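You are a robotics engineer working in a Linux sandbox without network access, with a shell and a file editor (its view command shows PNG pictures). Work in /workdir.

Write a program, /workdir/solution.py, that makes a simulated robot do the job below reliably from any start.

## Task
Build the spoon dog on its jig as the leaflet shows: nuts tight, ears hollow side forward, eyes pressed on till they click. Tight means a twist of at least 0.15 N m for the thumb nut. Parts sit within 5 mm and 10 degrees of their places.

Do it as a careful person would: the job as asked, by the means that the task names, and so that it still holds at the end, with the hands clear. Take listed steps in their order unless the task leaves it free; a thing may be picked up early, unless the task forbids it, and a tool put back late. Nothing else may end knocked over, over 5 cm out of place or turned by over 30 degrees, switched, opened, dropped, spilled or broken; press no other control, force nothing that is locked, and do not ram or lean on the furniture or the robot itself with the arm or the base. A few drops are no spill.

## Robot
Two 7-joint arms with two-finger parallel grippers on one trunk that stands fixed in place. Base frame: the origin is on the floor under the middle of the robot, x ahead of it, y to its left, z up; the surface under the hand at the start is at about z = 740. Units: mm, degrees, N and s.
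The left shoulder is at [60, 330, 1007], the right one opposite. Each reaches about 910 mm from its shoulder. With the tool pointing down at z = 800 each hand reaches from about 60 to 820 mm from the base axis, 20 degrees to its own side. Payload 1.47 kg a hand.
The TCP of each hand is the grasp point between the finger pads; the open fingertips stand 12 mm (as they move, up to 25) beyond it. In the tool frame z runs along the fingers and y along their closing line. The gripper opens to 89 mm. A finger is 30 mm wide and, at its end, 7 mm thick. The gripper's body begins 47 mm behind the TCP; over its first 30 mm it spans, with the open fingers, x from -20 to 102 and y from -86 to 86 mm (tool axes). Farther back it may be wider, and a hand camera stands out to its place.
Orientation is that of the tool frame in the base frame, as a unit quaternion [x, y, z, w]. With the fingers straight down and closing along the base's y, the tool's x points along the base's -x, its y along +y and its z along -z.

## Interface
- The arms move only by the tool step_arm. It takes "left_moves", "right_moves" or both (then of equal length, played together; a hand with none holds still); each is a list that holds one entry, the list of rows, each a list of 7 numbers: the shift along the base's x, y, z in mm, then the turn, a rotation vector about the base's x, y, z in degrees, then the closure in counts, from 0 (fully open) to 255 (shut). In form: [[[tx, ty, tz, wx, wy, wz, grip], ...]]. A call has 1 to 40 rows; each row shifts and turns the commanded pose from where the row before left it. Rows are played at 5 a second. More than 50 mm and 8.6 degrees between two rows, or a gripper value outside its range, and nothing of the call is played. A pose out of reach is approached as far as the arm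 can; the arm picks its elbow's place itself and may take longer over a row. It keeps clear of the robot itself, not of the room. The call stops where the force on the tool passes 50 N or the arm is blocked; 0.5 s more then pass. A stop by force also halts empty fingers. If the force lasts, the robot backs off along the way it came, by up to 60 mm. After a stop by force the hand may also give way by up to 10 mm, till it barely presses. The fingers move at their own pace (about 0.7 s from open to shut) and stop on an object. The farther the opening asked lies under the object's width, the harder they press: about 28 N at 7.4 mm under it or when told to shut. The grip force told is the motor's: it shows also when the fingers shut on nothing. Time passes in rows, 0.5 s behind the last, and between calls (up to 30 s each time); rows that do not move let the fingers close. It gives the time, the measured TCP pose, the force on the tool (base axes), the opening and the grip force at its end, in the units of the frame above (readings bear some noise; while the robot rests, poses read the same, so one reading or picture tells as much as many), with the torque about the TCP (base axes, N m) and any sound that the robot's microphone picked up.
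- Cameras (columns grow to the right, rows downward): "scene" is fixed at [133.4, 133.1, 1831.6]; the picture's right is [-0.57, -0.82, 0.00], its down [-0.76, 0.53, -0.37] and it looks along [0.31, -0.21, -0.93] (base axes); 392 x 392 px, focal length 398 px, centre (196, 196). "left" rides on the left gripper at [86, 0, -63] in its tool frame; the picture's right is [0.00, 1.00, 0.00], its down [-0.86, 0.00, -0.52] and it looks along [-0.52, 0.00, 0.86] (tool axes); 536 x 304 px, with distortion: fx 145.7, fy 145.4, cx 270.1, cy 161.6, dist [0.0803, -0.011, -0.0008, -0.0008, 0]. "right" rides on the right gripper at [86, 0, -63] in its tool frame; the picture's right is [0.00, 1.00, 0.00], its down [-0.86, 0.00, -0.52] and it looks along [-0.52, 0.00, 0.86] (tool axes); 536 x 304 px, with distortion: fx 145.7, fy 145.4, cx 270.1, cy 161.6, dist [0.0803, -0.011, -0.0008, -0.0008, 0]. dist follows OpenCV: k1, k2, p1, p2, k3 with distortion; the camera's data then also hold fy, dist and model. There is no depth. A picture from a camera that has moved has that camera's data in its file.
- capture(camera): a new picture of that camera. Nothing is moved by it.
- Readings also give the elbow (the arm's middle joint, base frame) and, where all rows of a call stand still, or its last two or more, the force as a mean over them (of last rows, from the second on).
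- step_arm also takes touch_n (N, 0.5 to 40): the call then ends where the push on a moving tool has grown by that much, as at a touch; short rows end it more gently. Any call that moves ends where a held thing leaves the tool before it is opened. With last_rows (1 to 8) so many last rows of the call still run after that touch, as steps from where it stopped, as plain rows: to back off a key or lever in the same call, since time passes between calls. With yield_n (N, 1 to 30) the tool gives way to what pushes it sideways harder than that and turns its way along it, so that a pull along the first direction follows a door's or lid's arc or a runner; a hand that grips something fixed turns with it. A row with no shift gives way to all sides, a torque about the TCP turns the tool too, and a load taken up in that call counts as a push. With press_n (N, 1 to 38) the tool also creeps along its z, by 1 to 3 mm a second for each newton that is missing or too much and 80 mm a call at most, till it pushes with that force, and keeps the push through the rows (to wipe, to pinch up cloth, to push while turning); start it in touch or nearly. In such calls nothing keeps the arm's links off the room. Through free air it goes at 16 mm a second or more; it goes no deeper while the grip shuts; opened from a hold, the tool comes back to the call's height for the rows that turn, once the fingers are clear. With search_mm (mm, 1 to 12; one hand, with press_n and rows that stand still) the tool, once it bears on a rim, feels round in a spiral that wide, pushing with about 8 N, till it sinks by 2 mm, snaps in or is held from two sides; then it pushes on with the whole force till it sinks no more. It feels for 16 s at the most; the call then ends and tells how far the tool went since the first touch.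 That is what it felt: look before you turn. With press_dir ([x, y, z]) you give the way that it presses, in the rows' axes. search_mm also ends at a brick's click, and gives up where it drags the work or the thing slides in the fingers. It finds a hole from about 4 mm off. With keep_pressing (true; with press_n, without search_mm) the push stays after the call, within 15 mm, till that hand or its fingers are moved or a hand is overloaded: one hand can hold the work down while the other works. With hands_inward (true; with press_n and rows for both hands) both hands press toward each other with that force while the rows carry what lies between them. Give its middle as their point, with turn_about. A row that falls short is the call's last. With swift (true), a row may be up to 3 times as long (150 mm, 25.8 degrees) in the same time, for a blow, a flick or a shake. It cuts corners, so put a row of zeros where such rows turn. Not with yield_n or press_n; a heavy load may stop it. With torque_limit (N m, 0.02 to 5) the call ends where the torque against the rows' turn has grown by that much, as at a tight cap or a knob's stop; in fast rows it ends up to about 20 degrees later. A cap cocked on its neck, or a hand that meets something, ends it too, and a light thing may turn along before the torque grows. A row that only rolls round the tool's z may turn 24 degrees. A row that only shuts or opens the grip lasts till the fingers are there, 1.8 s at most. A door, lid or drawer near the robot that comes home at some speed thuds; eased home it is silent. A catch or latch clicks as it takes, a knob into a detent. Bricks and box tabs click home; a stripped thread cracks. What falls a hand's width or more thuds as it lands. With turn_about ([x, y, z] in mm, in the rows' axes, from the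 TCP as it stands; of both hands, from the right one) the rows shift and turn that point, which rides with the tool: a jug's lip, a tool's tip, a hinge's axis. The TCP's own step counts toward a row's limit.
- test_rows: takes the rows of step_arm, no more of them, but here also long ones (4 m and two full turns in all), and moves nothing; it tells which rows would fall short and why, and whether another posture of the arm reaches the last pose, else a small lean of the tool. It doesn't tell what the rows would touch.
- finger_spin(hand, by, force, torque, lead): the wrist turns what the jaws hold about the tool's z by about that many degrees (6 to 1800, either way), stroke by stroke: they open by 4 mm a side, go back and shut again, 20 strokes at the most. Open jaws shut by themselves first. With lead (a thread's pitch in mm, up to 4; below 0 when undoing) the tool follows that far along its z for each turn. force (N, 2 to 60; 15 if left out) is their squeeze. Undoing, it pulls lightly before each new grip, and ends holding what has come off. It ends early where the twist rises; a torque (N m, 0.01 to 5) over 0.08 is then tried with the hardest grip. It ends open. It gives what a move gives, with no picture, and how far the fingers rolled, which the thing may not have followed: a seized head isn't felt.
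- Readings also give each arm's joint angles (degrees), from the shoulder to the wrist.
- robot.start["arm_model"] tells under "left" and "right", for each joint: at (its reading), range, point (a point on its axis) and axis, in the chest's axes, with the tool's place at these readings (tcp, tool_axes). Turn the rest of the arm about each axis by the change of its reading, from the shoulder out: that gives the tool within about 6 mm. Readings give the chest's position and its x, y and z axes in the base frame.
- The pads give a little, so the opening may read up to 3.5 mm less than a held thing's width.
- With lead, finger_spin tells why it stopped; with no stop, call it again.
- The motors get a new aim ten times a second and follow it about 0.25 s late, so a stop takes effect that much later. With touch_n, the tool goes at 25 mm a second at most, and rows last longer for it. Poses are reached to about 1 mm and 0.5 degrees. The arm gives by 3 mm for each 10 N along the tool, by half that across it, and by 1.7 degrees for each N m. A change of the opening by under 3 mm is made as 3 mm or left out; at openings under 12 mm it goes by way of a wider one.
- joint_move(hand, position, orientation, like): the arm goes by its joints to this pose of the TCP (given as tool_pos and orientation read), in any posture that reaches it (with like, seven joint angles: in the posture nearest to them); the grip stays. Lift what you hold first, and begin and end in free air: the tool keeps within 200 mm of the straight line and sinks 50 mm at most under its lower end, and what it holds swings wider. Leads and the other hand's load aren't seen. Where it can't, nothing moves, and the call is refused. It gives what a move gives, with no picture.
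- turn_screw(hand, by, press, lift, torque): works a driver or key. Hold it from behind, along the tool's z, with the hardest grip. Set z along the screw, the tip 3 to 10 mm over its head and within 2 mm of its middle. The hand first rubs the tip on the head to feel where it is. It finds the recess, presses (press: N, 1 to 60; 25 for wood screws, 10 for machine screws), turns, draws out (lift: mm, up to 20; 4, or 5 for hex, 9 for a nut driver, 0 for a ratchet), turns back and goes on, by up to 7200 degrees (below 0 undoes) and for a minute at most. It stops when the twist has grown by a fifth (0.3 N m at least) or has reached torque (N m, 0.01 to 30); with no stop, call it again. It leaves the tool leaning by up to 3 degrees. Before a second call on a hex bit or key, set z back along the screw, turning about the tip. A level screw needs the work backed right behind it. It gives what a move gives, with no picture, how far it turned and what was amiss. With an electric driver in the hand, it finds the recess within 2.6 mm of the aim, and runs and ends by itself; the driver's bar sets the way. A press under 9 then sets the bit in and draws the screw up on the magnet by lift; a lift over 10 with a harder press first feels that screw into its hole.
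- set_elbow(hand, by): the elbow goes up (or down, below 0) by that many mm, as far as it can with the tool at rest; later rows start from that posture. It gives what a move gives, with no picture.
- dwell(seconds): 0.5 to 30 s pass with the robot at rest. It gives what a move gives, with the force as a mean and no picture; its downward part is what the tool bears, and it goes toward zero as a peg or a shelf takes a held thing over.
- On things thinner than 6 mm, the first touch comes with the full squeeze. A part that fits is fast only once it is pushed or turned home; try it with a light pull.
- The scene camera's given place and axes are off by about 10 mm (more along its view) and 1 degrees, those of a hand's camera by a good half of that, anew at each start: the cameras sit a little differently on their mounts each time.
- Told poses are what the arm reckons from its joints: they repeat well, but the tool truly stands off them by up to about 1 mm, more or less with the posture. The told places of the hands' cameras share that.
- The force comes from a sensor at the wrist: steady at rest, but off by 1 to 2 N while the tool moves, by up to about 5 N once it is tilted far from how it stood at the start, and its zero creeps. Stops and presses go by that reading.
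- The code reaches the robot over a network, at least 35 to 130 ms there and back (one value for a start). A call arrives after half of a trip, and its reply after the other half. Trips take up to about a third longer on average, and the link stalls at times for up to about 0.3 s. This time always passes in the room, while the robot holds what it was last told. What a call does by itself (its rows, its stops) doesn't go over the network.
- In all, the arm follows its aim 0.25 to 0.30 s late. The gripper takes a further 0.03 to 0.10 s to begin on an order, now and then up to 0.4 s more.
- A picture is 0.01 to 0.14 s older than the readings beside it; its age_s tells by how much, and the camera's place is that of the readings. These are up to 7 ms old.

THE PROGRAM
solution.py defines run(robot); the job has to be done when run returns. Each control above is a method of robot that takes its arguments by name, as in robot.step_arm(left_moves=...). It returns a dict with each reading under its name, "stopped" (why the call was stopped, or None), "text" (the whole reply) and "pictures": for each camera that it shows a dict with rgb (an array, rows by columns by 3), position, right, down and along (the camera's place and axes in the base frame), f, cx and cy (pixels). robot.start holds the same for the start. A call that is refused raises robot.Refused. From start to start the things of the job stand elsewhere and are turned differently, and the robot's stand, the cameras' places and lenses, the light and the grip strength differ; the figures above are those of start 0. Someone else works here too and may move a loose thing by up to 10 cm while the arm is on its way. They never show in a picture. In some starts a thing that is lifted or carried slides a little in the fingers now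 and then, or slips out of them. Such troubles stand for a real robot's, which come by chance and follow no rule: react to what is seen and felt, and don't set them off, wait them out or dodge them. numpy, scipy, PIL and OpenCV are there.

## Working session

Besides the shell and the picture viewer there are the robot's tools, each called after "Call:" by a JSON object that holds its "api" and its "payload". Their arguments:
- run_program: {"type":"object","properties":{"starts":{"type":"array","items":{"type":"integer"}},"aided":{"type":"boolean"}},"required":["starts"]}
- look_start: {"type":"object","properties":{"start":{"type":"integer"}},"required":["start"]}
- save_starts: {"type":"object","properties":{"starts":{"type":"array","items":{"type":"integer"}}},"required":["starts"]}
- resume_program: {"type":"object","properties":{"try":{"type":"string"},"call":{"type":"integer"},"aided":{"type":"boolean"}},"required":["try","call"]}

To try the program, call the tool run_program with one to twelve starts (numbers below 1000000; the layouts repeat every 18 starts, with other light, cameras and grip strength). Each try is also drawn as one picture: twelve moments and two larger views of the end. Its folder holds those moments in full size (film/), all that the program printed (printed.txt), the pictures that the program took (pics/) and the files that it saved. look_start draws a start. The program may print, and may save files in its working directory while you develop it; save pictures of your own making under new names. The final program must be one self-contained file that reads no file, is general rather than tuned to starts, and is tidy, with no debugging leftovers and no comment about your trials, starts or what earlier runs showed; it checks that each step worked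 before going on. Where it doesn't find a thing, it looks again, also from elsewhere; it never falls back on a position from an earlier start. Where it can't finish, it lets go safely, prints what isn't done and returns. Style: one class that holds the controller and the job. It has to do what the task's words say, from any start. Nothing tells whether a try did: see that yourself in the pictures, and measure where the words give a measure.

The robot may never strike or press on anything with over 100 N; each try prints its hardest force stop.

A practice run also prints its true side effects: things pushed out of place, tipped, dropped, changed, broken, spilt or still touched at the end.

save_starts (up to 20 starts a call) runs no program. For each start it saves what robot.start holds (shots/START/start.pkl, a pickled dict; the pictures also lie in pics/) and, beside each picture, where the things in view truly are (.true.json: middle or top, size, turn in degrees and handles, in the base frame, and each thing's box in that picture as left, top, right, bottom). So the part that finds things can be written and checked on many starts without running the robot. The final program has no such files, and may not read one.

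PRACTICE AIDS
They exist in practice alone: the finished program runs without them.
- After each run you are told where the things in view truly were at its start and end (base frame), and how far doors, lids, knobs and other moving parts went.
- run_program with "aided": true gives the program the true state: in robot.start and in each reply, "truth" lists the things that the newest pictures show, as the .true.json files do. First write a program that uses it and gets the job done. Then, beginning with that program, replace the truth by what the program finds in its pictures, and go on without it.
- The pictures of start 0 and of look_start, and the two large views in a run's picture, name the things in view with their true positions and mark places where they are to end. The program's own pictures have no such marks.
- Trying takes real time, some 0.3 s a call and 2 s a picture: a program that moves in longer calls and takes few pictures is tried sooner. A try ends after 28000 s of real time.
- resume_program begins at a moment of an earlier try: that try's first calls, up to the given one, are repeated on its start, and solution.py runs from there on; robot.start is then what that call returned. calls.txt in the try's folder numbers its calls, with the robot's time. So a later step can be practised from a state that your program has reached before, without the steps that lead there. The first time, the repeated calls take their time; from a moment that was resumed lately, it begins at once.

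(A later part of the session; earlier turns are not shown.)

Call:
{"api": "run_program", "payload": {"starts": [122,123,124,125,126,127,128,129,130,131,132,133], "aided": true}}

```text
start 122: the program ran to its end; ended at 2154 s after 1145 calls; force stops 0; side effects: none; picture: runs/051_start122/film.png
truly, at the start (base frame, mm): spoon spine middle [642.0, 465.0, 756.0], turned 83.0 degrees; spoon tongue middle [444.0, 425.0, 768.0], turned -88.0 degrees; spoon skull middle [349.0, 410.0, 779.0], turned -88.0 degrees; right hind leg middle [344.0, 106.0, 791.0], turned -27.0 degrees; left hind leg middle [618.0, -223.0, 795.0], turned -79.0 degrees; right front leg middle [544.0, -85.0, 791.0], turned 140.0 degrees; left front leg middle [494.0, -259.0, 795.0], turned -82.0 degrees; spoon ear middle [406.0, -70.0, 780.0], turned -94.0 degrees; spoon ear middle [402.0, -120.0, 780.0], turned -94.0 degrees; spoon tail middle [399.0, -181.0, 793.0], turned -94.0 degrees; spacer ring middle [396.0, -225.0, 759.0], turned -94.0 degrees; spacer ring middle [393.0, -270.0, 759.0], turned -94.0 degrees; thumb nut middle [386.0, -314.0, 749.0], turned -7.0 degrees; thumb nut middle [382.0, 239.0, 749.0], turned 97.0 degrees; thumb nut middle [267.0, -226.0, 749.0], turned 169.0 degrees; bead eye middle [423.0, 121.0, 746.0], turned 125.0 degrees
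truly, at the end (base frame, mm): spoon spine middle [520.0, 155.0, 869.0], turned -90.0 degrees; spoon tongue middle [519.0, 261.0, 884.0], turned -89.0 degrees; spoon skull middle [519.0, 245.0, 895.0], turned -90.0 degrees; right hind leg middle [542.0, 71.0, 803.0], turned -91.0 degrees; left hind leg middle [498.0, 70.0, 807.0], turned -87.0 degrees; right front leg middle [543.0, 183.0, 803.0], turned -93.0 degrees; left front leg middle [497.0, 184.0, 807.0], turned -89.0 degrees; spoon ear middle [504.0, 230.0, 922.0], turned -87.0 degrees; spoon ear middle [535.0, 230.0, 922.0], turned -89.0 degrees; spoon tail middle [521.0, 17.0, 886.0], turned -90.0 degrees; spacer ring middle [520.0, 53.0, 865.0], turned -83.0 degrees; spacer ring middle [520.0, 153.0, 865.0], turned 106.0 degrees; thumb nut middle [520.0, 153.0, 877.0], turned -10.0 degrees; thumb nut middle [520.0, 53.0, 877.0], turned 6.0 degrees; thumb nut middle [520.0, 207.0, 907.0], turned -107.0 degrees; bead eye middle [528.0, 255.0, 904.0], turned 64.0 degrees
The spoon dog is built.

start 123: the program ran to its end; ended at 2071 s after 1091 calls; force stops 0; side effects: none; picture: runs/051_start123/film.png
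truly, at the start (base frame, mm): spoon spine middle [501.0, 108.0, 766.0], turned 113.0 degrees; spoon tongue middle [517.0, 322.0, 768.0], turned -89.0 degrees; spoon skull middle [423.0, 309.0, 779.0], turned -89.0 degrees; right hind leg middle [637.0, -127.0, 791.0], turned 64.0 degrees; left hind leg middle [831.0, -339.0, 795.0], turned -171.0 degrees; right front leg middle [605.0, -245.0, 791.0], turned -156.0 degrees; left front leg middle [641.0, -366.0, 795.0], turned 177.0 degrees; spoon ear middle [462.0, -186.0, 780.0], turned -92.0 degrees; spoon ear middle [460.0, -236.0, 780.0], turned -92.0 degrees; spoon tail middle [457.0, -297.0, 793.0], turned -92.0 degrees; spacer ring middle [455.0, -341.0, 759.0], turned -92.0 degrees; spacer ring middle [454.0, -386.0, 759.0], turned -92.0 degrees; thumb nut middle [736.0, -261.0, 749.0], turned 140.0 degrees; thumb nut middle [401.0, -84.0, 749.0], turned -29.0 degrees; thumb nut middle [354.0, -46.0, 749.0], turned 88.0 degrees; bead eye middle [342.0, -344.0, 746.0], turned 167.0 degrees
truly, at the end (base frame, mm): spoon spine middle [570.0, 54.0, 869.0], turned -90.0 degrees; spoon tongue middle [571.0, 161.0, 884.0], turned -91.0 degrees; spoon skull middle [570.0, 144.0, 895.0], turned -89.0 degrees; right hind leg middle [591.0, -28.0, 803.0], turned -87.0 degrees; left hind leg middle [549.0, -29.0, 807.0], turned -91.0 degrees; right front leg middle [591.0, 85.0, 803.0], turned -88.0 degrees; left front leg middle [548.0, 84.0, 807.0], turned -89.0 degrees; spoon ear middle [555.0, 130.0, 922.0], turned -87.0 degrees; spoon ear middle [586.0, 129.0, 922.0], turned -89.0 degrees; spoon tail middle [571.0, -84.0, 886.0], turned -90.0 degrees; spacer ring middle [570.0, -47.0, 865.0], turned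 104.0 degrees; spacer ring middle [570.0, 53.0, 865.0], turned -91.0 degrees; thumb nut middle [570.0, -47.0, 877.0], turned -47.0 degrees; thumb nut middle [570.0, 53.0, 877.0], turned 152.0 degrees; thumb nut middle [570.0, 107.0, 907.0], turned -96.0 degrees; bead eye middle [562.0, 154.0, 904.0], turned 47.0 degrees
The spoon dog is built.

start 124: the program ran to its end; ended at 2472 s after 1399 calls; force stops 0; side effects: none; picture: runs/051_start124/film.png
truly, at the start (base frame, mm): spoon spine middle [553.0, 503.0, 787.0], turned -47.0 degrees; spoon tongue middle [403.0, 442.0, 768.0], turned -89.0 degrees; spoon skull middle [308.0, 428.0, 779.0], turned -89.0 degrees; right hind leg middle [434.0, -145.0, 791.0], turned -87.0 degrees; left hind leg middle [665.0, -207.0, 795.0], turned 130.0 degrees; right front leg middle [555.0, -17.0, 791.0], turned -93.0 degrees; left front leg middle [522.0, -170.0, 795.0], turned 72.0 degrees; spoon ear middle [351.0, -65.0, 780.0], turned -91.0 degrees; spoon ear middle [350.0, -115.0, 780.0], turned -91.0 degrees; spoon tail middle [349.0, -176.0, 793.0], turned -91.0 degrees; spacer ring middle [348.0, -220.0, 759.0], turned -91.0 degrees; spacer ring middle [347.0, -265.0, 759.0], turned -91.0 degrees; thumb nut middle [444.0, 148.0, 761.0], turned 116.0 degrees; thumb nut middle [301.0, 51.0, 749.0], turned -8.0 degrees; thumb nut middle [250.0, 0.0, 749.0], turned -78.0 degrees; bead eye middle [364.0, 103.0, 746.0], turned 136.0 degrees
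truly, at the end (base frame, mm): spoon spine middle [469.0, 155.0, 869.0], turned -89.0 degrees; spoon tongue middle [468.0, 262.0, 884.0], turned -89.0 degrees; spoon skull middle [469.0, 245.0, 895.0], turned -91.0 degrees; right hind leg middle [491.0, 73.0, 803.0], turned -87.0 degrees; left hind leg middle [448.0, 70.0, 807.0], turned -87.0 degrees; right front leg middle [490.0, 186.0, 803.0], turned -88.0 degrees; left front leg middle [448.0, 185.0, 807.0], turned -90.0 degrees; spoon ear middle [484.0, 229.0, 922.0], turned -91.0 degrees; spoon ear middle [454.0, 229.0, 922.0], turned -91.0 degrees; spoon tail middle [472.0, 17.0, 886.0], turned -89.0 degrees; spacer ring middle [471.0, 54.0, 865.0], turned 108.0 degrees; spacer ring middle [470.0, 153.0, 865.0], turned -102.0 degrees; thumb nut middle [469.0, 153.0, 877.0], turned 135.0 degrees; thumb nut middle [469.0, 207.0, 907.0], turned 54.0 degrees; thumb nut middle [470.0, 53.0, 877.0], turned -111.0 degrees; bead eye middle [478.0, 255.0, 904.0], turned 148.0 degrees
At the spine: the nut slipped out of the fingers.
At the spine: the spine slipped out of the fingers.
At the left front leg: the left front leg slipped out of the fingers.
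At the shoulder spacer: the spacer slipped out of the fingers.
At the shoulder spacer: the spacer slipped out of the fingers.
At the shoulder nut: the shoulder nut's thread hasn't caught.
The spoon dog is built.

start 125: the program ran to its end; ended at 1942 s after 959 calls; force stops 0; side effects: none; picture: runs/051_start125/film.png
truly, at the start (base frame, mm): spoon spine middle [353.0, 248.0, 759.0], turned 107.0 degrees; spoon tongue middle [439.0, 489.0, 768.0], turned -87.0 degrees; spoon skull middle [345.0, 471.0, 779.0], turned -87.0 degrees; right hind leg middle [433.0, -45.0, 791.0], turned -96.0 degrees; left hind leg middle [689.0, -146.0, 795.0], turned -117.0 degrees; right front leg middle [537.0, -16.0, 791.0], turned -56.0 degrees; left front leg middle [475.0, -226.0, 795.0], turned 95.0 degrees; spoon ear middle [337.0, -11.0, 780.0], turned -91.0 degrees; spoon ear middle [336.0, -61.0, 780.0], turned -91.0 degrees; spoon tail middle [334.0, -122.0, 793.0], turned -91.0 degrees; spacer ring middle [333.0, -166.0, 759.0], turned -91.0 degrees; spacer ring middle [332.0, -211.0, 759.0], turned -91.0 degrees; thumb nut middle [283.0, -64.0, 759.0], turned -156.0 degrees; thumb nut middle [314.0, 84.0, 749.0], turned 54.0 degrees; thumb nut middle [540.0, -119.0, 749.0], turned 48.0 degrees; bead eye middle [259.0, 17.0, 756.0], turned -20.0 degrees
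truly, at the end (base frame, mm): spoon spine middle [470.0, 204.0, 869.0], turned -90.0 degrees; spoon tongue middle [471.0, 311.0, 884.0], turned -90.0 degrees; spoon skull middle [471.0, 295.0, 895.0], turned -91.0 degrees; right hind leg middle [491.0, 121.0, 803.0], turned -89.0 degrees; left hind leg middle [448.0, 121.0, 807.0], turned -89.0 degrees; right front leg middle [491.0, 235.0, 803.0], turned -89.0 degrees; left front leg middle [449.0, 235.0, 807.0], turned -90.0 degrees; spoon ear middle [455.0, 279.0, 922.0], turned -89.0 degrees; spoon ear middle [487.0, 279.0, 922.0], turned -90.0 degrees; spoon tail middle [470.0, 66.0, 886.0], turned -90.0 degrees; spacer ring middle [470.0, 103.0, 865.0], turned 115.0 degrees; spacer ring middle [470.0, 203.0, 865.0], turned -93.0 degrees; thumb nut middle [470.0, 203.0, 877.0], turned -75.0 degrees; thumb nut middle [470.0, 103.0, 877.0], turned -64.0 degrees; thumb nut middle [471.0, 257.0, 907.0], turned -108.0 degrees; bead eye middle [462.0, 305.0, 904.0], turned 24.0 degrees
The spoon dog is built.

start 126: the program ran to its end; ended at 1970 s after 1155 calls; force stops 0; side effects: none; picture: runs/051_start126/film.png
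truly, at the start (base frame, mm): spoon spine middle [432.0, 186.0, 759.0], turned 30.0 degrees; spoon tongue middle [475.0, 341.0, 768.0], turned -86.0 degrees; spoon skull middle [381.0, 321.0, 779.0], turned -86.0 degrees; right hind leg middle [489.0, -249.0, 791.0], turned -95.0 degrees; left hind leg middle [714.0, -357.0, 795.0], turned -82.0 degrees; right front leg middle [597.0, -240.0, 791.0], turned -97.0 degrees; left front leg middle [497.0, -359.0, 795.0], turned 66.0 degrees; spoon ear middle [400.0, -175.0, 780.0], turned -90.0 degrees; spoon ear middle [400.0, -225.0, 780.0], turned -90.0 degrees; spoon tail middle [400.0, -286.0, 793.0], turned -90.0 degrees; spacer ring middle [400.0, -330.0, 759.0], turned -90.0 degrees; spacer ring middle [400.0, -375.0, 759.0], turned -90.0 degrees; thumb nut middle [600.0, -164.0, 749.0], turned -92.0 degrees; thumb nut middle [282.0, -371.0, 749.0], turned 163.0 degrees; thumb nut middle [605.0, -383.0, 749.0], turned 87.0 degrees; bead eye middle [411.0, -98.0, 746.0], turned -42.0 degrees
truly, at the end (base frame, mm): spoon spine middle [520.0, 55.0, 869.0], turned -90.0 degrees; spoon tongue middle [520.0, 162.0, 884.0], turned -90.0 degrees; spoon skull middle [520.0, 146.0, 895.0], turned -90.0 degrees; right hind leg middle [541.0, -27.0, 803.0], turned -87.0 degrees; left hind leg middle [498.0, -29.0, 807.0], turned -88.0 degrees; right front leg middle [540.0, 86.0, 803.0], turned -88.0 degrees; left front leg middle [496.0, 84.0, 807.0], turned -86.0 degrees; spoon ear middle [505.0, 130.0, 922.0], turned -87.0 degrees; spoon ear middle [536.0, 130.0, 922.0], turned -90.0 degrees; spoon tail middle [521.0, -83.0, 886.0], turned -90.0 degrees; spacer ring middle [520.0, -46.0, 865.0], turned -72.0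 degrees; spacer ring middle [520.0, 53.0, 865.0], turned -75.0 degrees; thumb nut middle [520.0, -46.0, 877.0], turned -109.0 degrees; thumb nut middle [520.0, 108.0, 907.0], turned -45.0 degrees; thumb nut middle [520.0, 54.0, 877.0], turned -110.0 degrees; bead eye middle [512.0, 156.0, 904.0], turned -145.0 degrees
The spoon dog is built.

start 127: the program ran to its end; ended at 5820 s after 3393 calls; force stops 0; side effects: none; picture: runs/051_start127/film.png
truly, at the start (base frame, mm): spoon spine middle [460.0, 311.0, 767.0], turned -89.0 degrees; spoon tongue middle [401.0, 420.0, 768.0], turned -84.0 degrees; spoon skull middle [308.0, 398.0, 779.0], turned -84.0 degrees; right hind leg middle [688.0, -225.0, 791.0], turned 83.0 degrees; left hind leg middle [446.0, -84.0, 795.0], turned 4.0 degrees; right front leg middle [549.0, -133.0, 791.0], turned 93.0 degrees; left front leg middle [473.0, -247.0, 795.0], turned -16.0 degrees; spoon ear middle [350.0, -75.0, 780.0], turned -90.0 degrees; spoon ear middle [350.0, -125.0, 780.0], turned -90.0 degrees; spoon tail middle [350.0, -186.0, 793.0], turned -90.0 degrees; spacer ring middle [350.0, -230.0, 759.0], turned -90.0 degrees; spacer ring middle [350.0, -275.0, 759.0], turned -90.0 degrees; thumb nut middle [262.0, 10.0, 749.0], turned -158.0 degrees; thumb nut middle [426.0, -172.0, 749.0], turned -20.0 degrees; thumb nut middle [558.0, -45.0, 749.0], turned 111.0 degrees; bead eye middle [316.0, -65.0, 756.0], turned 41.0 degrees
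truly, at the end (base frame, mm): spoon spine middle [455.0, 154.0, 868.0], turned -82.0 degrees; spoon tongue middle [401.0, 420.0, 768.0], turned -84.0 degrees; spoon skull middle [308.0, 398.0, 779.0], turned -84.0 degrees; right hind leg middle [494.0, 67.0, 803.0], turned -100.0 degrees; left hind leg middle [434.0, 58.0, 811.0], turned -87.0 degrees; right front leg middle [495.0, 170.0, 807.0], turned -126.0 degrees; left front leg middle [427.0, 184.0, 814.0], turned -81.0 degrees; spoon ear middle [350.0, -75.0, 780.0], turned -90.0 degrees; spoon ear middle [350.0, -125.0, 780.0], turned -90.0 degrees; spoon tail middle [350.0, -186.0, 793.0], turned -90.0 degrees; spacer ring middle [450.0, 46.0, 755.0], turned 100.0 degrees; thumb nut middle [262.0, 10.0, 749.0], turned -158.0 degrees; thumb nut middle [426.0, -172.0, 749.0], turned -20.0 degrees; thumb nut middle [558.0, -45.0, 749.0], turned 111.0 degrees; bead eye middle [316.0, -65.0, 756.0], turned 41.0 degrees; bead eye middle [235.0, -298.0, 746.0], turned 66.0 degrees
At the spine: the spine slipped out of the fingers.
At the right hind leg: the right hind leg slipped out of the fingers.
At the right hind leg: the right hind leg slipped out of the fingers.
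At the left front leg: the left front leg slipped out of the fingers.
At the left front leg: no room for the fingers at the left front leg.
At the left front leg: no clear way for the left hand.
At the left front leg: no clear way for the left hand.
At the left front leg: the left front leg slipped out of the fingers.
At the left front leg: the left front leg stays 21.8 mm off its seat.
At the left front leg: the spine isn't as it should be.
At the left front leg: the fingers didn't close on the left front leg.
At the left front leg: the left hand didn't get where it was sent: it fell short.
At the left front leg: the left hand didn't get where it was sent: it fell short.
At the left front leg: the left front leg stays 4.4 mm off its seat.
At the left front leg: the left front leg stays 5.4 mm off its seat.
At the shoulder spacer: the shoulder spacer stays 11.4 mm off its seat.
At the hip spacer: the hip spacer has come off.
At the hip spacer: the spacer isn't where it was.
At the hip spacer: the spacer had to be pushed from where it lay.
At the hip spacer: the spacer had to be pushed from where it lay.
At the hip spacer: the fingers met something at the spacer.
At the hip spacer: the spacer had to be pushed from where it lay.
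At the hip spacer: the spacer had to be pushed from where it lay.
At the hip spacer: there is no way to bring the spacer to its place.
At the hip spacer: the fingers didn't close on the spacer.
At the hip spacer: the spacer had to be pushed from where it lay.
At the hip spacer: the spacer had to be pushed from where it lay.
At the hip spacer: no room for the fingers at the spacer.
At the hip spacer: the spacer isn't where it was.
At the hip spacer: there is no way to bring the spacer to its place.
At the hip spacer: the spacer had to be pushed from where it lay.
At the hip spacer: the fingers met something at the spacer.
At the hip spacer: no room for the fingers at the spacer.
Stopped: the hip spacer can't be mounted: no room for the fingers at the spacer.
Not done: hip spacer, shoulder nut, hip nut, tail, tongue, skull, neck nut, left eye, right eye, left ear, right ear.

start 128: the program ran to its end; ended at 1106 s after 729 calls; force stops 0; side effects: none; picture: runs/051_start128/film.png
truly, at the start (base frame, mm): spoon spine middle [663.0, 330.0, 762.0], turned -13.0 degrees; spoon tongue middle [513.0, 399.0, 768.0], turned -90.0 degrees; spoon skull middle [418.0, 387.0, 779.0], turned -90.0 degrees; right hind leg middle [628.0, -139.0, 791.0], turned 80.0 degrees; left hind leg middle [746.0, -189.0, 795.0], turned 174.0 degrees; right front leg middle [785.0, -284.0, 791.0], turned -174.0 degrees; left front leg middle [566.0, -288.0, 795.0], turned 90.0 degrees; spoon ear middle [450.0, -125.0, 780.0], turned -90.0 degrees; spoon ear middle [450.0, -175.0, 780.0], turned -90.0 degrees; spoon tail middle [450.0, -236.0, 793.0], turned -90.0 degrees; spacer ring middle [450.0, -280.0, 759.0], turned -90.0 degrees; spacer ring middle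 [450.0, -325.0, 759.0], turned -90.0 degrees; thumb nut middle [579.0, 52.0, 761.0], turned -44.0 degrees; thumb nut middle [333.0, -278.0, 749.0], turned -72.0 degrees; thumb nut middle [438.0, 37.0, 749.0], turned 175.0 degrees; bead eye middle [692.0, -258.0, 746.0], turned 133.0 degrees
truly, at the end (base frame, mm): spoon spine middle [570.0, 105.0, 869.0], turned -90.0 degrees; spoon tongue middle [513.0, 399.0, 768.0], turned -90.0 degrees; spoon skull middle [418.0, 387.0, 779.0], turned -90.0 degrees; left hind leg middle [746.0, -189.0, 795.0], turned 174.0 degrees; right front leg middle [785.0, -284.0, 791.0], turned -174.0 degrees; left front leg middle [566.0, -288.0, 795.0], turned 90.0 degrees; spoon ear middle [450.0, -125.0, 780.0], turned -90.0 degrees; spoon ear middle [450.0, -175.0, 780.0], turned -90.0 degrees; spoon tail middle [450.0, -236.0, 793.0], turned -90.0 degrees; spacer ring middle [450.0, -280.0, 759.0], turned -90.0 degrees; spacer ring middle [450.0, -325.0, 759.0], turned -90.0 degrees; thumb nut middle [401.0, 186.0, 749.0], turned 120.0 degrees; thumb nut middle [333.0, -278.0, 749.0], turned -72.0 degrees; thumb nut middle [438.0, 37.0, 749.0], turned 175.0 degrees; bead eye middle [692.0, -258.0, 746.0], turned 133.0 degrees; bead eye middle [413.0, -359.0, 746.0], turned -53.0 degrees
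At the right front leg: no right front leg is to be seen.
At the right front leg: no right front leg is to be seen.
At the right front leg: no right front leg is to be seen.
Stopped: the right front leg can't be mounted: no right front leg is to be seen.
Not done: right front leg, right hind leg, left front leg, left hind leg, shoulder spacer, hip spacer, shoulder nut, hip nut, tail, tongue, skull, neck nut, left eye, right eye, left ear, right ear.

start 129: the program ran to its end; ended at 1886 s after 901 calls; force stops 0; side effects: none; picture: runs/051_start129/film.png
truly, at the start (base frame, mm): spoon spine middle [576.0, 86.0, 791.0], turned 150.0 degrees; spoon tongue middle [573.0, 370.0, 768.0], turned -91.0 degrees; spoon skull middle [478.0, 360.0, 779.0], turned -91.0 degrees; right hind leg middle [641.0, -92.0, 791.0], turned -144.0 degrees; left hind leg middle [819.0, -302.0, 795.0], turned -69.0 degrees; right front leg middle [714.0, -229.0, 791.0], turned 1.0 degrees; left front leg middle [606.0, -304.0, 795.0], turned 111.0 degrees; spoon ear middle [500.0, -125.0, 780.0], turned -90.0 degrees; spoon ear middle [500.0, -175.0, 780.0], turned -90.0 degrees; spoon tail middle [500.0, -236.0, 793.0], turned -90.0 degrees; spacer ring middle [500.0, -280.0, 759.0], turned -90.0 degrees; spacer ring middle [500.0, -325.0, 759.0], turned -90.0 degrees; thumb nut middle [451.0, -218.0, 759.0], turned -3.0 degrees; thumb nut middle [490.0, -53.0, 749.0], turned 90.0 degrees; thumb nut middle [617.0, -186.0, 749.0], turned 114.0 degrees; bead eye middle [451.0, -23.0, 746.0], turned -142.0 degrees
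truly, at the end (base frame, mm): spoon spine middle [620.0, 105.0, 869.0], turned -90.0 degrees; spoon tongue middle [620.0, 212.0, 884.0], turned -91.0 degrees; spoon skull middle [620.0, 195.0, 895.0], turned -91.0 degrees; right hind leg middle [641.0, 22.0, 803.0], turned -87.0 degrees; left hind leg middle [598.0, 20.0, 807.0], turned -88.0 degrees; right front leg middle [641.0, 135.0, 803.0], turned -89.0 degrees; left front leg middle [598.0, 135.0, 807.0], turned -90.0 degrees; spoon ear middle [635.0, 179.0, 922.0], turned -91.0 degrees; spoon ear middle [604.0, 179.0, 922.0], turned -91.0 degrees; spoon tail middle [621.0, -33.0, 886.0], turned -90.0 degrees; spacer ring middle [621.0, 3.0, 865.0], turned 137.0 degrees; spacer ring middle [620.0, 103.0, 865.0], turned -90.0 degrees; thumb nut middle [620.0, 157.0, 907.0], turned 53.0 degrees; thumb nut middle [620.0, 103.0, 877.0], turned -29.0 degrees; thumb nut middle [620.0, 3.0, 877.0], turned -178.0 degrees; bead eye middle [628.0, 205.0, 904.0], turned -52.0 degrees
The spoon dog is built.

start 130: the program ran to its end; ended at 2216 s after 1181 calls; force stops 0; side effects: none; picture: runs/051_start130/film.png
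truly, at the start (base frame, mm): spoon spine middle [756.0, 534.0, 761.0], turned -161.0 degrees; spoon tongue middle [560.0, 476.0, 768.0], turned -87.0 degrees; spoon skull middle [466.0, 459.0, 779.0], turned -87.0 degrees; right hind leg middle [594.0, -98.0, 791.0], turned -91.0 degrees; left hind leg middle [704.0, -94.0, 795.0], turned 7.0 degrees; right front leg middle [877.0, -126.0, 791.0], turned 154.0 degrees; left front leg middle [653.0, -219.0, 795.0], turned 92.0 degrees; spoon ear middle [505.0, -4.0, 780.0], turned -90.0 degrees; spoon ear middle [504.0, -54.0, 780.0], turned -90.0 degrees; spoon tail middle [504.0, -115.0, 793.0], turned -90.0 degrees; spacer ring middle [503.0, -159.0, 759.0], turned -90.0 degrees; spacer ring middle [503.0, -204.0, 759.0], turned -90.0 degrees; thumb nut middle [457.0, 259.0, 749.0], turned 26.0 degrees; thumb nut middle [692.0, 34.0, 752.0], turned -166.0 degrees; thumb nut middle [436.0, 131.0, 749.0], turned -151.0 degrees; fittings board middle [474.0, -99.0, 750.0], turned -90.0 degrees
truly, at the end (base frame, mm): spoon spine middle [620.0, 205.0, 869.0], turned -90.0 degrees; spoon tongue middle [619.0, 312.0, 884.0], turned -90.0 degrees; spoon skull middle [619.0, 295.0, 895.0], turned -89.0 degrees; right hind leg middle [641.0, 122.0, 803.0], turned -87.0 degrees; left hind leg middle [598.0, 121.0, 807.0], turned -89.0 degrees; right front leg middle [644.0, 233.0, 803.0], turned -94.0 degrees; left front leg middle [597.0, 235.0, 807.0], turned -89.0 degrees; spoon ear middle [604.0, 280.0, 922.0], turned -87.0 degrees; spoon ear middle [635.0, 280.0, 922.0], turned -90.0 degrees; spoon tail middle [622.0, 67.0, 886.0], turned -90.0 degrees; spacer ring middle [620.0, 104.0, 865.0], turned -164.0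 degrees; spacer ring middle [620.0, 203.0, 865.0], turned -90.0 degrees; thumb nut middle [620.0, 103.0, 877.0], turned 129.0 degrees; thumb nut middle [620.0, 257.0, 907.0], turned -154.0 degrees; thumb nut middle [620.0, 203.0, 877.0], turned -80.0 degrees; bead eye middle [611.0, 305.0, 904.0], turned 71.0 degrees
At the spine: the spine slipped out of the fingers.
At the neck nut: the nut slipped out of the fingers.
At the left eye: the eye isn't where it was.
The spoon dog is built.

start 131: the program ran to its end; ended at 2078 s after 1046 calls; force stops 0; side effects: none; picture: runs/051_start131/film.png
truly, at the start (base frame, mm): spoon spine middle [548.0, 147.0, 791.0], turned 137.0 degrees; spoon tongue middle [514.0, 333.0, 768.0], turned -91.0 degrees; spoon skull middle [419.0, 322.0, 779.0], turned -91.0 degrees; right hind leg middle [546.0, -189.0, 791.0], turned -3.0 degrees; left hind leg middle [563.0, -347.0, 795.0], turned 95.0 degrees; right front leg middle [765.0, -368.0, 791.0], turned -125.0 degrees; left front leg middle [732.0, -249.0, 795.0], turned -30.0 degrees; spoon ear middle [450.0, -175.0, 780.0], turned -90.0 degrees; spoon ear middle [450.0, -225.0, 780.0], turned -90.0 degrees; spoon tail middle [450.0, -286.0, 793.0], turned -90.0 degrees; spacer ring middle [450.0, -330.0, 759.0], turned -90.0 degrees; spacer ring middle [450.0, -375.0, 759.0], turned -90.0 degrees; thumb nut middle [585.0, 10.0, 761.0], turned 54.0 degrees; thumb nut middle [626.0, -87.0, 761.0], turned 87.0 degrees; thumb nut middle [537.0, -125.0, 749.0], turned 127.0 degrees; bead eye middle [407.0, -57.0, 746.0], turned 130.0 degrees
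truly, at the end (base frame, mm): spoon spine middle [570.0, 55.0, 869.0], turned -90.0 degrees; spoon tongue middle [570.0, 162.0, 884.0], turned -90.0 degrees; spoon skull middle [570.0, 145.0, 895.0], turned -90.0 degrees; right hind leg middle [591.0, -28.0, 803.0], turned -87.0 degrees; left hind leg middle [548.0, -29.0, 807.0], turned -88.0 degrees; right front leg middle [590.0, 86.0, 803.0], turned -88.0 degrees; left front leg middle [548.0, 84.0, 807.0], turned -89.0 degrees; spoon ear middle [555.0, 130.0, 922.0], turned -89.0 degrees; spoon ear middle [585.0, 130.0, 922.0], turned -93.0 degrees; spoon tail middle [569.0, -83.0, 886.0], turned -90.0 degrees; spacer ring middle [570.0, -47.0, 865.0], turned -10.0 degrees; spacer ring middle [570.0, 53.0, 865.0], turned -90.0 degrees; thumb nut middle [570.0, 53.0, 877.0], turned -139.0 degrees; thumb nut middle [570.0, -47.0, 877.0], turned 62.0 degrees; thumb nut middle [570.0, 107.0, 907.0], turned 163.0 degrees; bead eye middle [562.0, 156.0, 904.0], turned -133.0 degrees
The spoon dog is built.

start 132: the program ran to its end; ended at 2610 s after 1318 calls; force stops 0; side effects: none; picture: runs/051_start132/film.png
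truly, at the start (base frame, mm): spoon spine middle [589.0, 203.0, 791.0], turned 39.0 degrees; spoon tongue middle [571.0, 383.0, 768.0], turned -94.0 degrees; spoon skull middle [475.0, 377.0, 779.0], turned -94.0 degrees; right hind leg middle [598.0, -198.0, 791.0], turned -76.0 degrees; left hind leg middle [845.0, -240.0, 795.0], turned -55.0 degrees; right front leg middle [692.0, -208.0, 791.0], turned -94.0 degrees; left front leg middle [642.0, -79.0, 795.0], turned 28.0 degrees; spoon ear middle [510.0, -131.0, 780.0], turned -92.0 degrees; spoon ear middle [508.0, -181.0, 780.0], turned -92.0 degrees; spoon tail middle [506.0, -243.0, 793.0], turned -92.0 degrees; spacer ring middle [504.0, -286.0, 759.0], turned -92.0 degrees; spacer ring middle [503.0, -331.0, 759.0], turned -92.0 degrees; thumb nut middle [426.0, -50.0, 749.0], turned -151.0 degrees; thumb nut middle [523.0, -88.0, 751.0], turned 89.0 degrees; thumb nut middle [380.0, -127.0, 749.0], turned -107.0 degrees; fittings board middle [476.0, -225.0, 750.0], turned -92.0 degrees
truly, at the end (base frame, mm): spoon spine middle [620.0, 105.0, 869.0], turned -90.0 degrees; spoon tongue middle [620.0, 212.0, 884.0], turned -90.0 degrees; spoon skull middle [619.0, 195.0, 895.0], turned -90.0 degrees; right hind leg middle [641.0, 23.0, 803.0], turned -86.0 degrees; left hind leg middle [598.0, 20.0, 807.0], turned -87.0 degrees; right front leg middle [640.0, 136.0, 803.0], turned -88.0 degrees; left front leg middle [598.0, 135.0, 807.0], turned -90.0 degrees; spoon ear middle [635.0, 180.0, 922.0], turned -90.0 degrees; spoon ear middle [604.0, 180.0, 922.0], turned -87.0 degrees; spoon tail middle [621.0, -33.0, 886.0], turned -90.0 degrees; spacer ring middle [620.0, 4.0, 865.0], turned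 -161.0 degrees; thumb nut middle [620.0, 3.0, 877.0], turned 100.0 degrees; thumb nut middle [619.0, 157.0, 907.0], turned 20.0 degrees; thumb nut middle [620.0, 103.0, 877.0], turned 39.0 degrees; bead eye middle [628.0, 206.0, 904.0], turned 138.0 degrees; bead eye middle [611.0, 206.0, 904.0], turned 2.0 degrees
At the spine: the spine slipped out of the fingers.
At the skull: the skull slipped out of the fingers.
At the right ear: the ear slipped out of the fingers.
At the right ear: the ear had to be pushed from where it lay.
At the right ear: the ear had to be pushed from where it lay.
At the right ear: the ear had to be pushed from where it lay.
The spoon dog is built.

start 133: the program ran to its end; ended at 2238 s after 1224 calls; force stops 0; side effects: none; picture: runs/051_start133/film.png
truly, at the start (base frame, mm): spoon spine middle [453.0, 170.0, 791.0], turned 176.0 degrees; spoon tongue middle [436.0, 499.0, 768.0], turned -90.0 degrees; spoon skull middle [341.0, 487.0, 779.0], turned -90.0 degrees; right hind leg middle [487.0, -71.0, 791.0], turned -91.0 degrees; left hind leg middle [747.0, -115.0, 795.0], turned -48.0 degrees; right front leg middle [586.0, -93.0, 791.0], turned -97.0 degrees; left front leg middle [498.0, -212.0, 795.0], turned -85.0 degrees; spoon ear middle [400.0, -25.0, 780.0], turned -90.0 degrees; spoon ear middle [400.0, -75.0, 780.0], turned -90.0 degrees; spoon tail middle [400.0, -136.0, 793.0], turned -90.0 degrees; spacer ring middle [400.0, -180.0, 759.0], turned -90.0 degrees; spacer ring middle [400.0, -225.0, 759.0], turned -90.0 degrees; thumb nut middle [701.0, -204.0, 749.0], turned 89.0 degrees; thumb nut middle [362.0, 106.0, 749.0], turned 84.0 degrees; thumb nut middle [375.0, 53.0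, 749.0], turned 129.0 degrees; bead eye middle [520.0, 78.0, 758.0], turned -136.0 degrees
truly, at the end (base frame, mm): spoon spine middle [520.0, 205.0, 869.0], turned -90.0 degrees; spoon tongue middle [520.0, 311.0, 884.0], turned -89.0 degrees; spoon skull middle [521.0, 295.0, 895.0], turned -90.0 degrees; right hind leg middle [541.0, 122.0, 803.0], turned -87.0 degrees; left hind leg middle [499.0, 121.0, 807.0], turned -90.0 degrees; right front leg middle [543.0, 234.0, 803.0], turned -93.0 degrees; left front leg middle [499.0, 235.0, 807.0], turned -90.0 degrees; spoon ear middle [505.0, 279.0, 922.0], turned -89.0 degrees; spoon ear middle [536.0, 280.0, 922.0], turned -90.0 degrees; spoon tail middle [521.0, 67.0, 886.0], turned -90.0 degrees; spacer ring middle [520.0, 103.0, 865.0], turned 26.0 degrees; spacer ring middle [520.0, 203.0, 865.0], turned -91.0 degrees; thumb nut middle [520.0, 257.0, 907.0], turned 102.0 degrees; thumb nut middle [520.0, 203.0, 877.0], turned -131.0 degrees; thumb nut middle [520.0, 103.0, 877.0], turned 113.0 degrees; bead eye middle [512.0, 305.0, 904.0], turned 145.0 degrees
At the right front leg: the right front leg slipped out of the fingers.
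The spoon dog is built.
```

```bash
cd /workdir; W=420 X="agree\|elbow\|watch\|route\|at grasp\|in hand\|truth\|peck\|lift\|closed\|down" ./lg 051_start128 0 60; sed -n 1999,2117p bak/solution_047.py
```

```text
[68 p14] calibration left 0.61 [-5.4 -1.4 2.2 0.3 -0.1 0.0] [570 103 752] -90.11
[68 p14] calibration right 0.66 [-1.0 -2.5 8.9 0.4 -0.4 -0.4] [570 102 752] -90.11
[113 p26] found ((nut 0.71 [579 52.0 761]) (nut 0.68 [332 -278 749]) (nut 0.67 [438 37.0 749]) (spine 0.54 [664 330 762]))
[113 p26] found ((eye 0.78 [691 -259 747]) (eye 0.64 [412 -359 747]))
[151 p35] board spoon board 0.40 0.58 0.66
[151 p35] board fittings board 0.00 0.61 0.67
[151 p35] found ()
[186 p44] board spoon board 0.40 0.58 0.66
[186 p44] board fittings board 0.00 0.61 0.67
[186 p44] found ()
[186 p44] ===== spine
[199 p47] closely spine 0.54 0.56 [664 330 762] up [-0.0 0.9 0.3] moved 0.54
[211 p50] locate nut 0.63 was 0.71 [-0.4 -0.8 -0.4 -0.2 0.0 -0.3]
[237 p53] way spine left pass 9.89 width 5.80 tip [0.0 -3.0 23.0] z [0.0 -1.0 0.0] leans (20)
[248 p56] locate spine 0.60 was 0.56 [-0.6 -1.5 0.3 -1.4 0.0 0.3]
[252 p56] way spine left pass 7.73 width 5.80 tip [0.0 -2.9 23.2] z [-0.0 -1.0 -0.0] leans ()
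[275 p62] locate spine 0.63 was 0.56 [-0.3 -0.7 -1.6 0.1 -0.1 -0.2]
[280 p62] --- mount
[292 p65] align jig 0.68 1580 [0.0 -0.6 0.0 -0.0 -0.0 0.1]
[299 p66] unwind left [442 57.2 895] [-85.1 -18.4 148 137 -85.7 70.1 152]
[304 p66]   raised False [433 311 1069] [-118 69.8 147 173 -115 76.2 128]
[305 p66]   unwound [353 466 1088] [-24.5 -29.9 -0.4 125 -0.1 85.1 0.0]
[315 p67]   in after 1 spine [0.5 0.2 2.5]
[322 p69] inspect spine 0.70 812 [-0.1 0.2 0.7] [-0.9 0.0 -0.0]
[322 p69] ===== right front leg
[343 p73] found ()
[344 p73] tight left -28.49 [0.0 49.6] 349.67
[385 p85] board spoon board 1.06 0.59 0.66
[385 p85] board fittings board 1.22 0.60 0.64
[385 p85] found ((right hind leg 0.72 [629 -139 791]))
[421 p94] board spoon board 0.71 0.59 0.67
[421 p94] board fittings board 1.22 0.60 0.64
[421 p94] found ()
[454 p103] board spoon board 0.71 0.59 0.67
[454 p103] board fittings board 1.22 0.60 0.64
[454 p103] found ()
[467 p106] closely right hind leg 0.72 0.63 [629 -140 791] up [-0.0 0.0 1.0] moved 0.58
[467 p106] TROUBLE no right front leg is to be seen
[485 p110] board spoon board 12.49 0.29 0.53
[485 p110] found ()
[486 p110] tight left 1.91 [0.0 19.1] 320.58
[527 p122] board spoon board 0.51 0.63 0.66
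[527 p122] board fittings board 0.68 0.66 0.71
[527 p122] found ()
[562 p131] board spoon board 0.44 0.63 0.65
[562 p131] board fittings board 0.68 0.66 0.71
[562 p131] found ()
[596 p140] board spoon board 0.44 0.63 0.65
[596 p140] board fittings board 0.68 0.66 0.71
[596 p140] found ()
[596 p140] TROUBLE no right front leg is to be seen
[617 p144] board spoon board 0.90 0.47 0.52
[617 p144] found ()
[618 p144] tight left 0.45 [0.0 20.6] 308.72
[659 p156] board spoon board 0.52 0.62 0.67
[659 p156] board fittings board 1.18 0.58 0.63
[659 p156] found ()
[693 p165] board spoon board 0.43 0.62 0.66
[693 p165] board fittings board 1.18 0.58 0.63
[693 p165] found ()
    def survey(self, spots, distance, wish):
        """Pictures of the table from above each of the spots."""
        pictures = []
        for hand in sorted(HANDS, key=self.parked):
            shoulders = np.array([self.arms[each].point[0] for each in (hand, other(hand))])
            for spot in spots:
                if norm(shoulders - spot).argmin() == 0:
                    with contextlib.suppress(Blocked):
                        self.park(other(hand))
                        pictures.append(self.look_at(hand, spot, distance, from_side(wish)))
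        return pictures

    def table_spots(self):
        offsets = [(-150, 380), (30, 380), (200, 360), (0, 190), (-160, 190), (-160, 0), (-160, -190), (0, -190),
                   (190, -270), (190, -400), (20, -380), (-150, -380)]
        return [self.jig.pose[:3, 3] + (x, y - 13, -12) for x, y in offsets]

    def find(self, kind):
        return next((thing for thing in self.things if thing.kind is kind), None)

    def missing(self):
        """The kinds of the parts that the job needs and whose places aren't known."""
        kinds = [step.kind for step in self.steps]
        for thing in self.things:
            if thing.kind in kinds:
                kinds.remove(thing.kind)
        return kinds

    def only_small_missing(self):
        return all(kind in (NUT, EYE, SPACER) for kind in self.missing())

    def gone(self, pictures, thing):
        """Whether a loose thing is missing from pictures that should show it."""
        close = [picture for picture in nearest_pictures(pictures, thing, 4)
                 if norm(camera(picture)[:3, 3] - middle_of(thing)) < 400]
        seen, others = make_thing(thing.kind, thing.pose), [each for each in self.things if each is not thing]
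        score = fit(close, seen, np.array([1.5, 1.5, 0.5, 0.2, 0.2, 1.0]), others)
        return len(close) > 1 and seen.marks > 12 and score < min(0.33, 0.55 * thing.score)

    def follow_board(self, pictures, kind):
        """Finds a board anew. If it has been moved, what lay on it is forgotten."""
        old = self.find(kind)
        new = find_board(pictures, kind, self.jig, [thing for thing in self.things if thing.slab and thing is not old])
        if new and old:
            score = fit(nearest_pictures(pictures, old, 5), make_thing(kind, old.pose), np.full(6, 0.3), search=False)
            if apart(kind, old.pose, new.pose) < 3 or new.score < 1.15 * score:
                return
            self.things = [thing for thing in self.things if self.holder(thing) or not on_slab(middle_of(thing), old)]
        self.things += filter(None, [new])

    def take_stock(self, pictures, least):
        """Finds in the pictures the boards and parts whose places aren't known. Returns the doubtful finds."""
        for kind in (SPOON_BOARD, FITTINGS_BOARD):
            self.follow_board(pictures, kind)
        self.things = [thing for thing in self.things
                       if not thing.grips or thing.placed or self.holder(thing) or not self.gone(pictures, thing)]
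        for board, kind, place, leans in RACKS:
            if kind in self.missing() and self.find(board):
                fits = [make_thing(kind, self.find(board).pose @ place @ turn(Y, lean)) for lean in leans]
                if all(norm(middle_of(fits[0]) - middle_of(each)) > 15 for each in self.things if each.kind is kind):
                    close, doubt = nearest_pictures(pictures, fits[0], 4), np.array([1.3, 1.3, 0.5, 1.5, 1.5, 1.5])
                    for thing in fits:
                        thing.score, thing.racked = fit(close, thing, doubt, self.things), True
                    self.things += [thing for thing in [max(fits, key=lambda thing: thing.score)] if thing.score > 0.33]
        corner, doubtful = self.jig.pose[:3, 3] * [1, 1, 0] + TABLE * Z, []
        table = corner[:2] + np.transpose(TABLE_TOP) + [(-8, -8), (0, 8)]
        plate = np.sort(apply(self.jig.pose, np.column_stack([*PLATE, (0, 0)]))[:, :2], axis=0)
        for black, (low, high), height in ((False, table, TALLEST_PART + 4), (True, table, 35), (True, plate, 35)):
            kinds = [kind for kind in self.missing() if (kind.colour == BLACK) == black]
            if kinds:
                found, others = find_parts(pictures, self.jig, self.things, kinds, np.append(low, TABLE - 2),
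                                           np.append(high, TABLE + height), least)
                self.things += found
                doubtful += others
        return [thing for thing in doubtful if thing.kind in self.missing()]

    def views_of(self, thing, distance=130):
        return [picture for wish in SLANTS for picture in self.survey([middle_of(thing)], distance, wish)]

    def look_closely(self, thing):
        """Takes a thing's pose anew from close by, whichever way up it lies, and forgets it if it isn't there."""
        pictures, thing.examined = self.views_of(thing), True
        if pictures:
            seen = reconsidered(pictures, self.jig, thing, [each for each in self.things if each is not thing])
            thing.pose, thing.score = seen.pose, seen.score
            self.things = [each for each in self.things if each is thing or each.placed or not each.grips
                           or each.score > 1.5 * thing.score or not overlaps(each, [thing])]
            if thing.score < 0.25 and thing in self.things:
                self.things.remove(thing)

    def search(self, kinds, pictures=(), near=None):
        """Looks for what is missing till these kinds are found: near a place if one is given, then all over the
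        table, then closer."""
        pictures, doubtful = list(pictures), []
        above = Z + 0.3 * (self.searches > 0) * turn(Z, 110 * self.searches)[:3, 0] - 0.15 * X
        self.searches += 1
        for stage in range(near is None, 4):
            if stage == 0:
                corners = ((-70, -70), (60, -60), (60, 60), (-70, 70))
                pictures += self.survey([near * [1, 1, 0] + (x, y, TABLE) for x, y in corners], 230, above)
            elif stage == 1:
                self.unexplored = 0.0
                for hand in HANDS:
                    if self.gap(hand) < 1 and self.only_small_missing() and not any(self.held.values()):
                        self.shake_out(hand)
                self.unexplored = TALLEST_PART
                pictures += self.survey(self.table_spots(), 260, above)
            else:
                spots = [middle_of(thing) for thing in doubtful[:3]]
                if stage == 2 and EYE in kinds and EYE in self.missing():
                    spots += [apply(self.jig.pose, x * X) for x in (-70, 25, 115)]
                for wish in SLANTS:
                    pictures += self.survey(spots, 130, wish)
            doubtful = self.take_stock(pictures, 0.4 if stage < 3 else 0.27)
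            if not any(kind in self.missing() for kind in kinds):
                break
            self.unexplored = 45.0 if self.only_small_missing() else TALLEST_PART
        self.unexplored = 0.0
```

```bash
cd /workdir && sed -n 1035,1175p bak/solution_047.py; sed -n 1278,1303p bak/solution_047.py; cat ck.py
```

```text
def drawn(picture, shapes):
    """The pixels on and close to convex shapes that are given by their corners in the picture."""
    mask = np.zeros(picture.rgb.shape[:2], np.uint8)
    for corners in shapes:
        if corners.min() > -999:
            cv2.fillConvexPoly(mask, np.int32(corners + 0.5), 1)
    return cv2.dilate(mask, cv2.getStructuringElement(cv2.MORPH_ELLIPSE, (5, 5)))


def covered(picture, things):
    """The pixels that these things take up, all but the level tops of slabs."""
    shapes = []
    for thing in things:
        faces = apply(thing.pose, thing.mesh.faces)
        if thing.slab:
            faces = faces[(thing.mesh.faces[..., 2].max(1) > 1) | ~on_slab(faces, thing, -1).all(1)]
        if thing.kind is not LEAFLET:
            shapes += list(project(picture, faces))
        elif ((spots := project(picture, apply(thing.pose, thing.points))) > -999).any():
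            shapes.append(cv2.convexHull(np.float32(spots[spots[:, 0] > -999])))
    return drawn(picture, shapes)


def surfaces(picture, jig, things):
    """For each pixel, 1 where the bare table should show, 2 and more for the slabs' tops, else 0."""
    height, width = picture.rgb.shape[:2]
    ways = rays(picture, np.mgrid[:width, :height].T).reshape(height, width, 3)
    eye = camera(picture)[:3, 3]
    ways = ways / np.maximum(-ways[..., 2:], 0.02)
    on_ground = eye + ways * (eye[2] - TABLE)
    label = on_table(on_ground, jig, 3).astype(np.uint8)
    for number, slab in enumerate(thing for thing in things if thing.slab):
        on_top = eye + ways * (eye[2] - slab.pose[2, 3])
        label[on_slab(on_ground, slab, -1) | on_slab(on_top, slab, -1)] = 0
        label[on_slab(on_top, slab, 1)] = 2 + number
    patch = np.ones((3, 3), np.uint8)
    inner = cv2.dilate(label, patch) == cv2.erode(label, patch)
    return label * inner * in_sight(picture) * (1 - covered(picture, things))


def clues(picture, jig, things):
    """For each pixel, how much it looks like steel, brass or black that the known things don't account for,
    and whether that can be told at all."""
    label, colour = surfaces(picture, jig, things), colours(picture)
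    usual = colour.copy()
    for number in np.unique(label[label > 0]):
        part = label == number
        plain = np.float32(part & (norm((colour - np.median(colour[part], 0)) * [1, 2, 0.4]) < 0.2))
        sums = cv2.blur(np.dstack([colour * plain[..., None], plain]), (31, 31))[part]
        usual[part] = (sums[:, :3] + 0.02 * np.median(colour[part], 0)) / (sums[:, 3:] + 0.02)
    blue, green, light = np.moveaxis(colour - usual, -1, 0)
    brass = np.minimum(-colour[..., 0] - 0.55, -blue - 0.12) / 0.25
    steel = (np.maximum(np.hypot(blue, 1.5 * green), 0.9 * light) - 0.12) / 0.25
    steel[drawn(picture, project(picture, apply(jig.pose, jig.mesh.edges[jig.mesh.painted]))) > 0] = 0.3
    black = np.minimum((-light - 0.15) / 0.35, (colour[..., 0] + 0.6) / 0.25)
    copper = np.minimum(-0.2 * colour[..., 0] - colour[..., 1] - 0.07, -0.2 * blue - green - 0.04) / 0.08
    maps = np.dstack([steel.clip(0, 1) * (1 - 0.7 * brass.clip(0, 1)), np.maximum(brass, copper), black, label])
    return (maps.clip(0, 1) * (label > 0)[..., None]).astype(np.float32)


def occupancy(pictures, jig, things, low, high):
    """For each cell of a box in the room, how much the pictures agree that a new thing of each colour is there."""
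    axes = [np.arange(a, b, CELL, dtype=np.float32) for a, b in zip(low, high)]
    cells = np.stack(np.meshgrid(*axes, indexing="ij"), -1)
    total = np.zeros((*cells.shape[:3], 4), np.float32)
    for picture in pictures:
        maps, view = clues(picture, jig, things), np.float32(inv(camera(picture)))
        near = np.nonzero(norm(cells[:, :, 0] - np.float32(camera(picture)[:3, 3])) < 420)
        for part in np.array_split(np.transpose(near), len(near[0]) // 8000 + 1) if len(near[0]) else ():
            points = apply(view, cells[tuple(part.T)])
            spots = pixels(picture, points)
            weight = 250 ** 2 / np.maximum(np.einsum("ijk,ijk->ij", points, points), 150 ** 2)
            total[tuple(part.T)] += sample(maps, spots) * (in_frame(picture, spots) * weight)[..., None]
    return Record(low=np.array(low, float), share=np.moveaxis(total[..., :3] / (total[..., 3:] + 0.35), -1, 0).copy())


def filled(volume, colour, points):
    """The share of agreeing pictures at points in the room."""
    cells = np.moveaxis((points - volume.low) / CELL, -1, 0)
    return map_coordinates(volume.share[colour], cells, order=1)


def apart(kind, first, second):
    """How far a shape's points lie from where they are in another pose, likes taken as the same."""
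    points = kind.points[::len(kind.points) // 40 + 1]
    return norm(apply(first @ kind.likes, points) - apply(second, points)).mean(1).min()


def distinct(kind, rated, count, least):
    """The best of rated poses that differ from each other."""
    chosen = []
    for value, T in sorted(rated, key=lambda guess: -guess[0])[:60 * count]:
        if len(chosen) < count and all(apart(kind, T, earlier) > least for _, earlier in chosen):
            chosen.append((value, T))
    return chosen


def floor_under(points, things, margin=-3.0):
    """The height of the table, or of a slab on it, under points. Beyond the table's edge things may hang lower."""
    height = np.full(points.shape[:-1], TABLE)
    for thing in sorted(things, key=lambda thing: thing.kind is not JIG):
        if thing.kind is JIG:
            height[~on_table(points, thing, -6.0)] -= 50
        if thing.slab:
            height[on_slab(points, thing, margin)] = thing.pose[2, 3]
    return height


def rough_poses(kind, volume, things, count, swing):
    """The poses in which a shape, lying on the floor, fills most of what the pictures agree on. With `swing`,
    also the best of them turned about its foot, which may be all that showed against the table."""
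    share = volume.share[kind.colour]
    spread = kind.points[np.unique(np.round(kind.points / (0.06 * kind.radius + 2)), axis=0, return_index=True)[1]]
    spread = np.random.default_rng(0).permutation(spread)[:150]
    anchor = spread[norm(spread[:, None] - spread).clip(0, 12).sum(1).argmin()]
    padded, rated = np.pad(share, 1), []
    for rest in kind.rests:
        rise = TABLE + apply(rest, anchor)[2] - volume.low[2]
        layers = slice(int(max(0, rise - 3) / CELL), int((rise + 17) / CELL) + 1)
        cells = np.argwhere(share[:, :, layers] > 0.35) + [0, 0, layers.start]
        cells = np.int32(cells[np.argsort(-share[tuple(cells.T)])[:8000:1 + len(cells) // 3000]])
        for yaw in range(0, 360, int(np.clip(250 / kind.radius, 4, 30))) if len(cells) else ():
            T = pose((turn(Z, yaw) @ rest)[:3, :3])
            steps, kept = np.int32(np.round(apply(T, spread - anchor) / CELL)) + 1, cells
            for used, keep in ((14, 120), (len(steps), 3)):
                at = (kept[:, None] + steps[:used]).clip(0, np.int32(padded.shape) - 1)
                merit = padded[at[..., 0], at[..., 1], at[..., 2]].mean(1)
                best = np.argsort(-merit)[:keep]
                kept = kept[best]
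            rated += [(value, shift(volume.low + cell * CELL) @ T @ shift(-anchor))
                      for value, cell in zip(merit[best], kept)]
    rated = distinct(kind, rated, 3 * count, 0.25 * kind.radius + 4)
    rated = [closer_pose(kind, volume, things, T, spread) for _, T in rated]
    poses = [T for share, T in distinct(kind, rated, count, 0.1 * kind.radius + 3) if share > 0.33]
    if swing and poses:
        points = apply(poses[0], kind.points)
        foot = shift(points[points[:, 2] < points[:, 2].min() + 12].mean(0))
        poses += [closer_pose(kind, volume, things, foot @ spin @ inv(foot) @ poses[0], spread)[1] for spin in SPINS]
    return poses


def find_parts(pictures, jig, things, kinds, low, high, lowest_score, sure=0.58):
    """Things of these kinds (one for each time a kind is named) in a box of the room, as far as they are found,
    and the doubtful finds."""
    volume, found, wanted = occupancy(pictures, jig, things, low, high), [], list(kinds)
    for least in (0.48, lowest_score):
        rated, doubtful = [], []
        for kind in {kind.name: kind for kind in wanted}.values():
            if len(kind.likes) > 1:
                rated += small_things(pictures, kind, volume, things + found, wanted.count(kind), sure)
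            else:
                guesses = rough_poses(kind, volume, things, 6, least == lowest_score)
                rated += [tried(pictures, kind, T, things + found) for T in guesses]
        for thing in sorted(rated, key=lambda thing: -thing.score):
            if thing.kind not in wanted or overlaps(thing, things + found):
                continue
            if thing.score < least:
                doubtful.append(thing)
            else:
                wanted.remove(thing.kind)
                found.append(thing)
                near, points = np.zeros(volume.share.shape[1:], bool), apply(thing.pose, thing.points)
                near[tuple(np.int32((points - volume.low) / CELL + 0.5).clip(0, np.array(near.shape) - 1).T)] = True
                volume.share[:, maximum_filter(near, 7)] = 0
    return found, doubtful


from harness import *
import os
def load(path):
    path=os.path.abspath(path); os.chdir('/workdir/tmp')
    d=Dev(Record(start={}),path); os.chdir('/workdir'); d.checkpoint=lambda:None
    d.step=next((s for s in d.steps if not s.thing),None)
    return d
def wstr(w): return '%s %s c%.1f w%.1f tip%s z%s y%s'%(w.hand[0],w.then,w.cost,w.width,fmt(apply(w.tool,finger_tip(w.width)*Z)),fmt(w.tool[:3,2]),fmt(w.tool[:3,1]))
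def pic(run,i):
    p=pickle.load(open(f'/workdir/runs/{run}/p/{i}.pkl','rb')); p.load=p.load.astype(float); return p
def world(p): return [make_thing(KINDS[n],T) for n,T in p.world]
```

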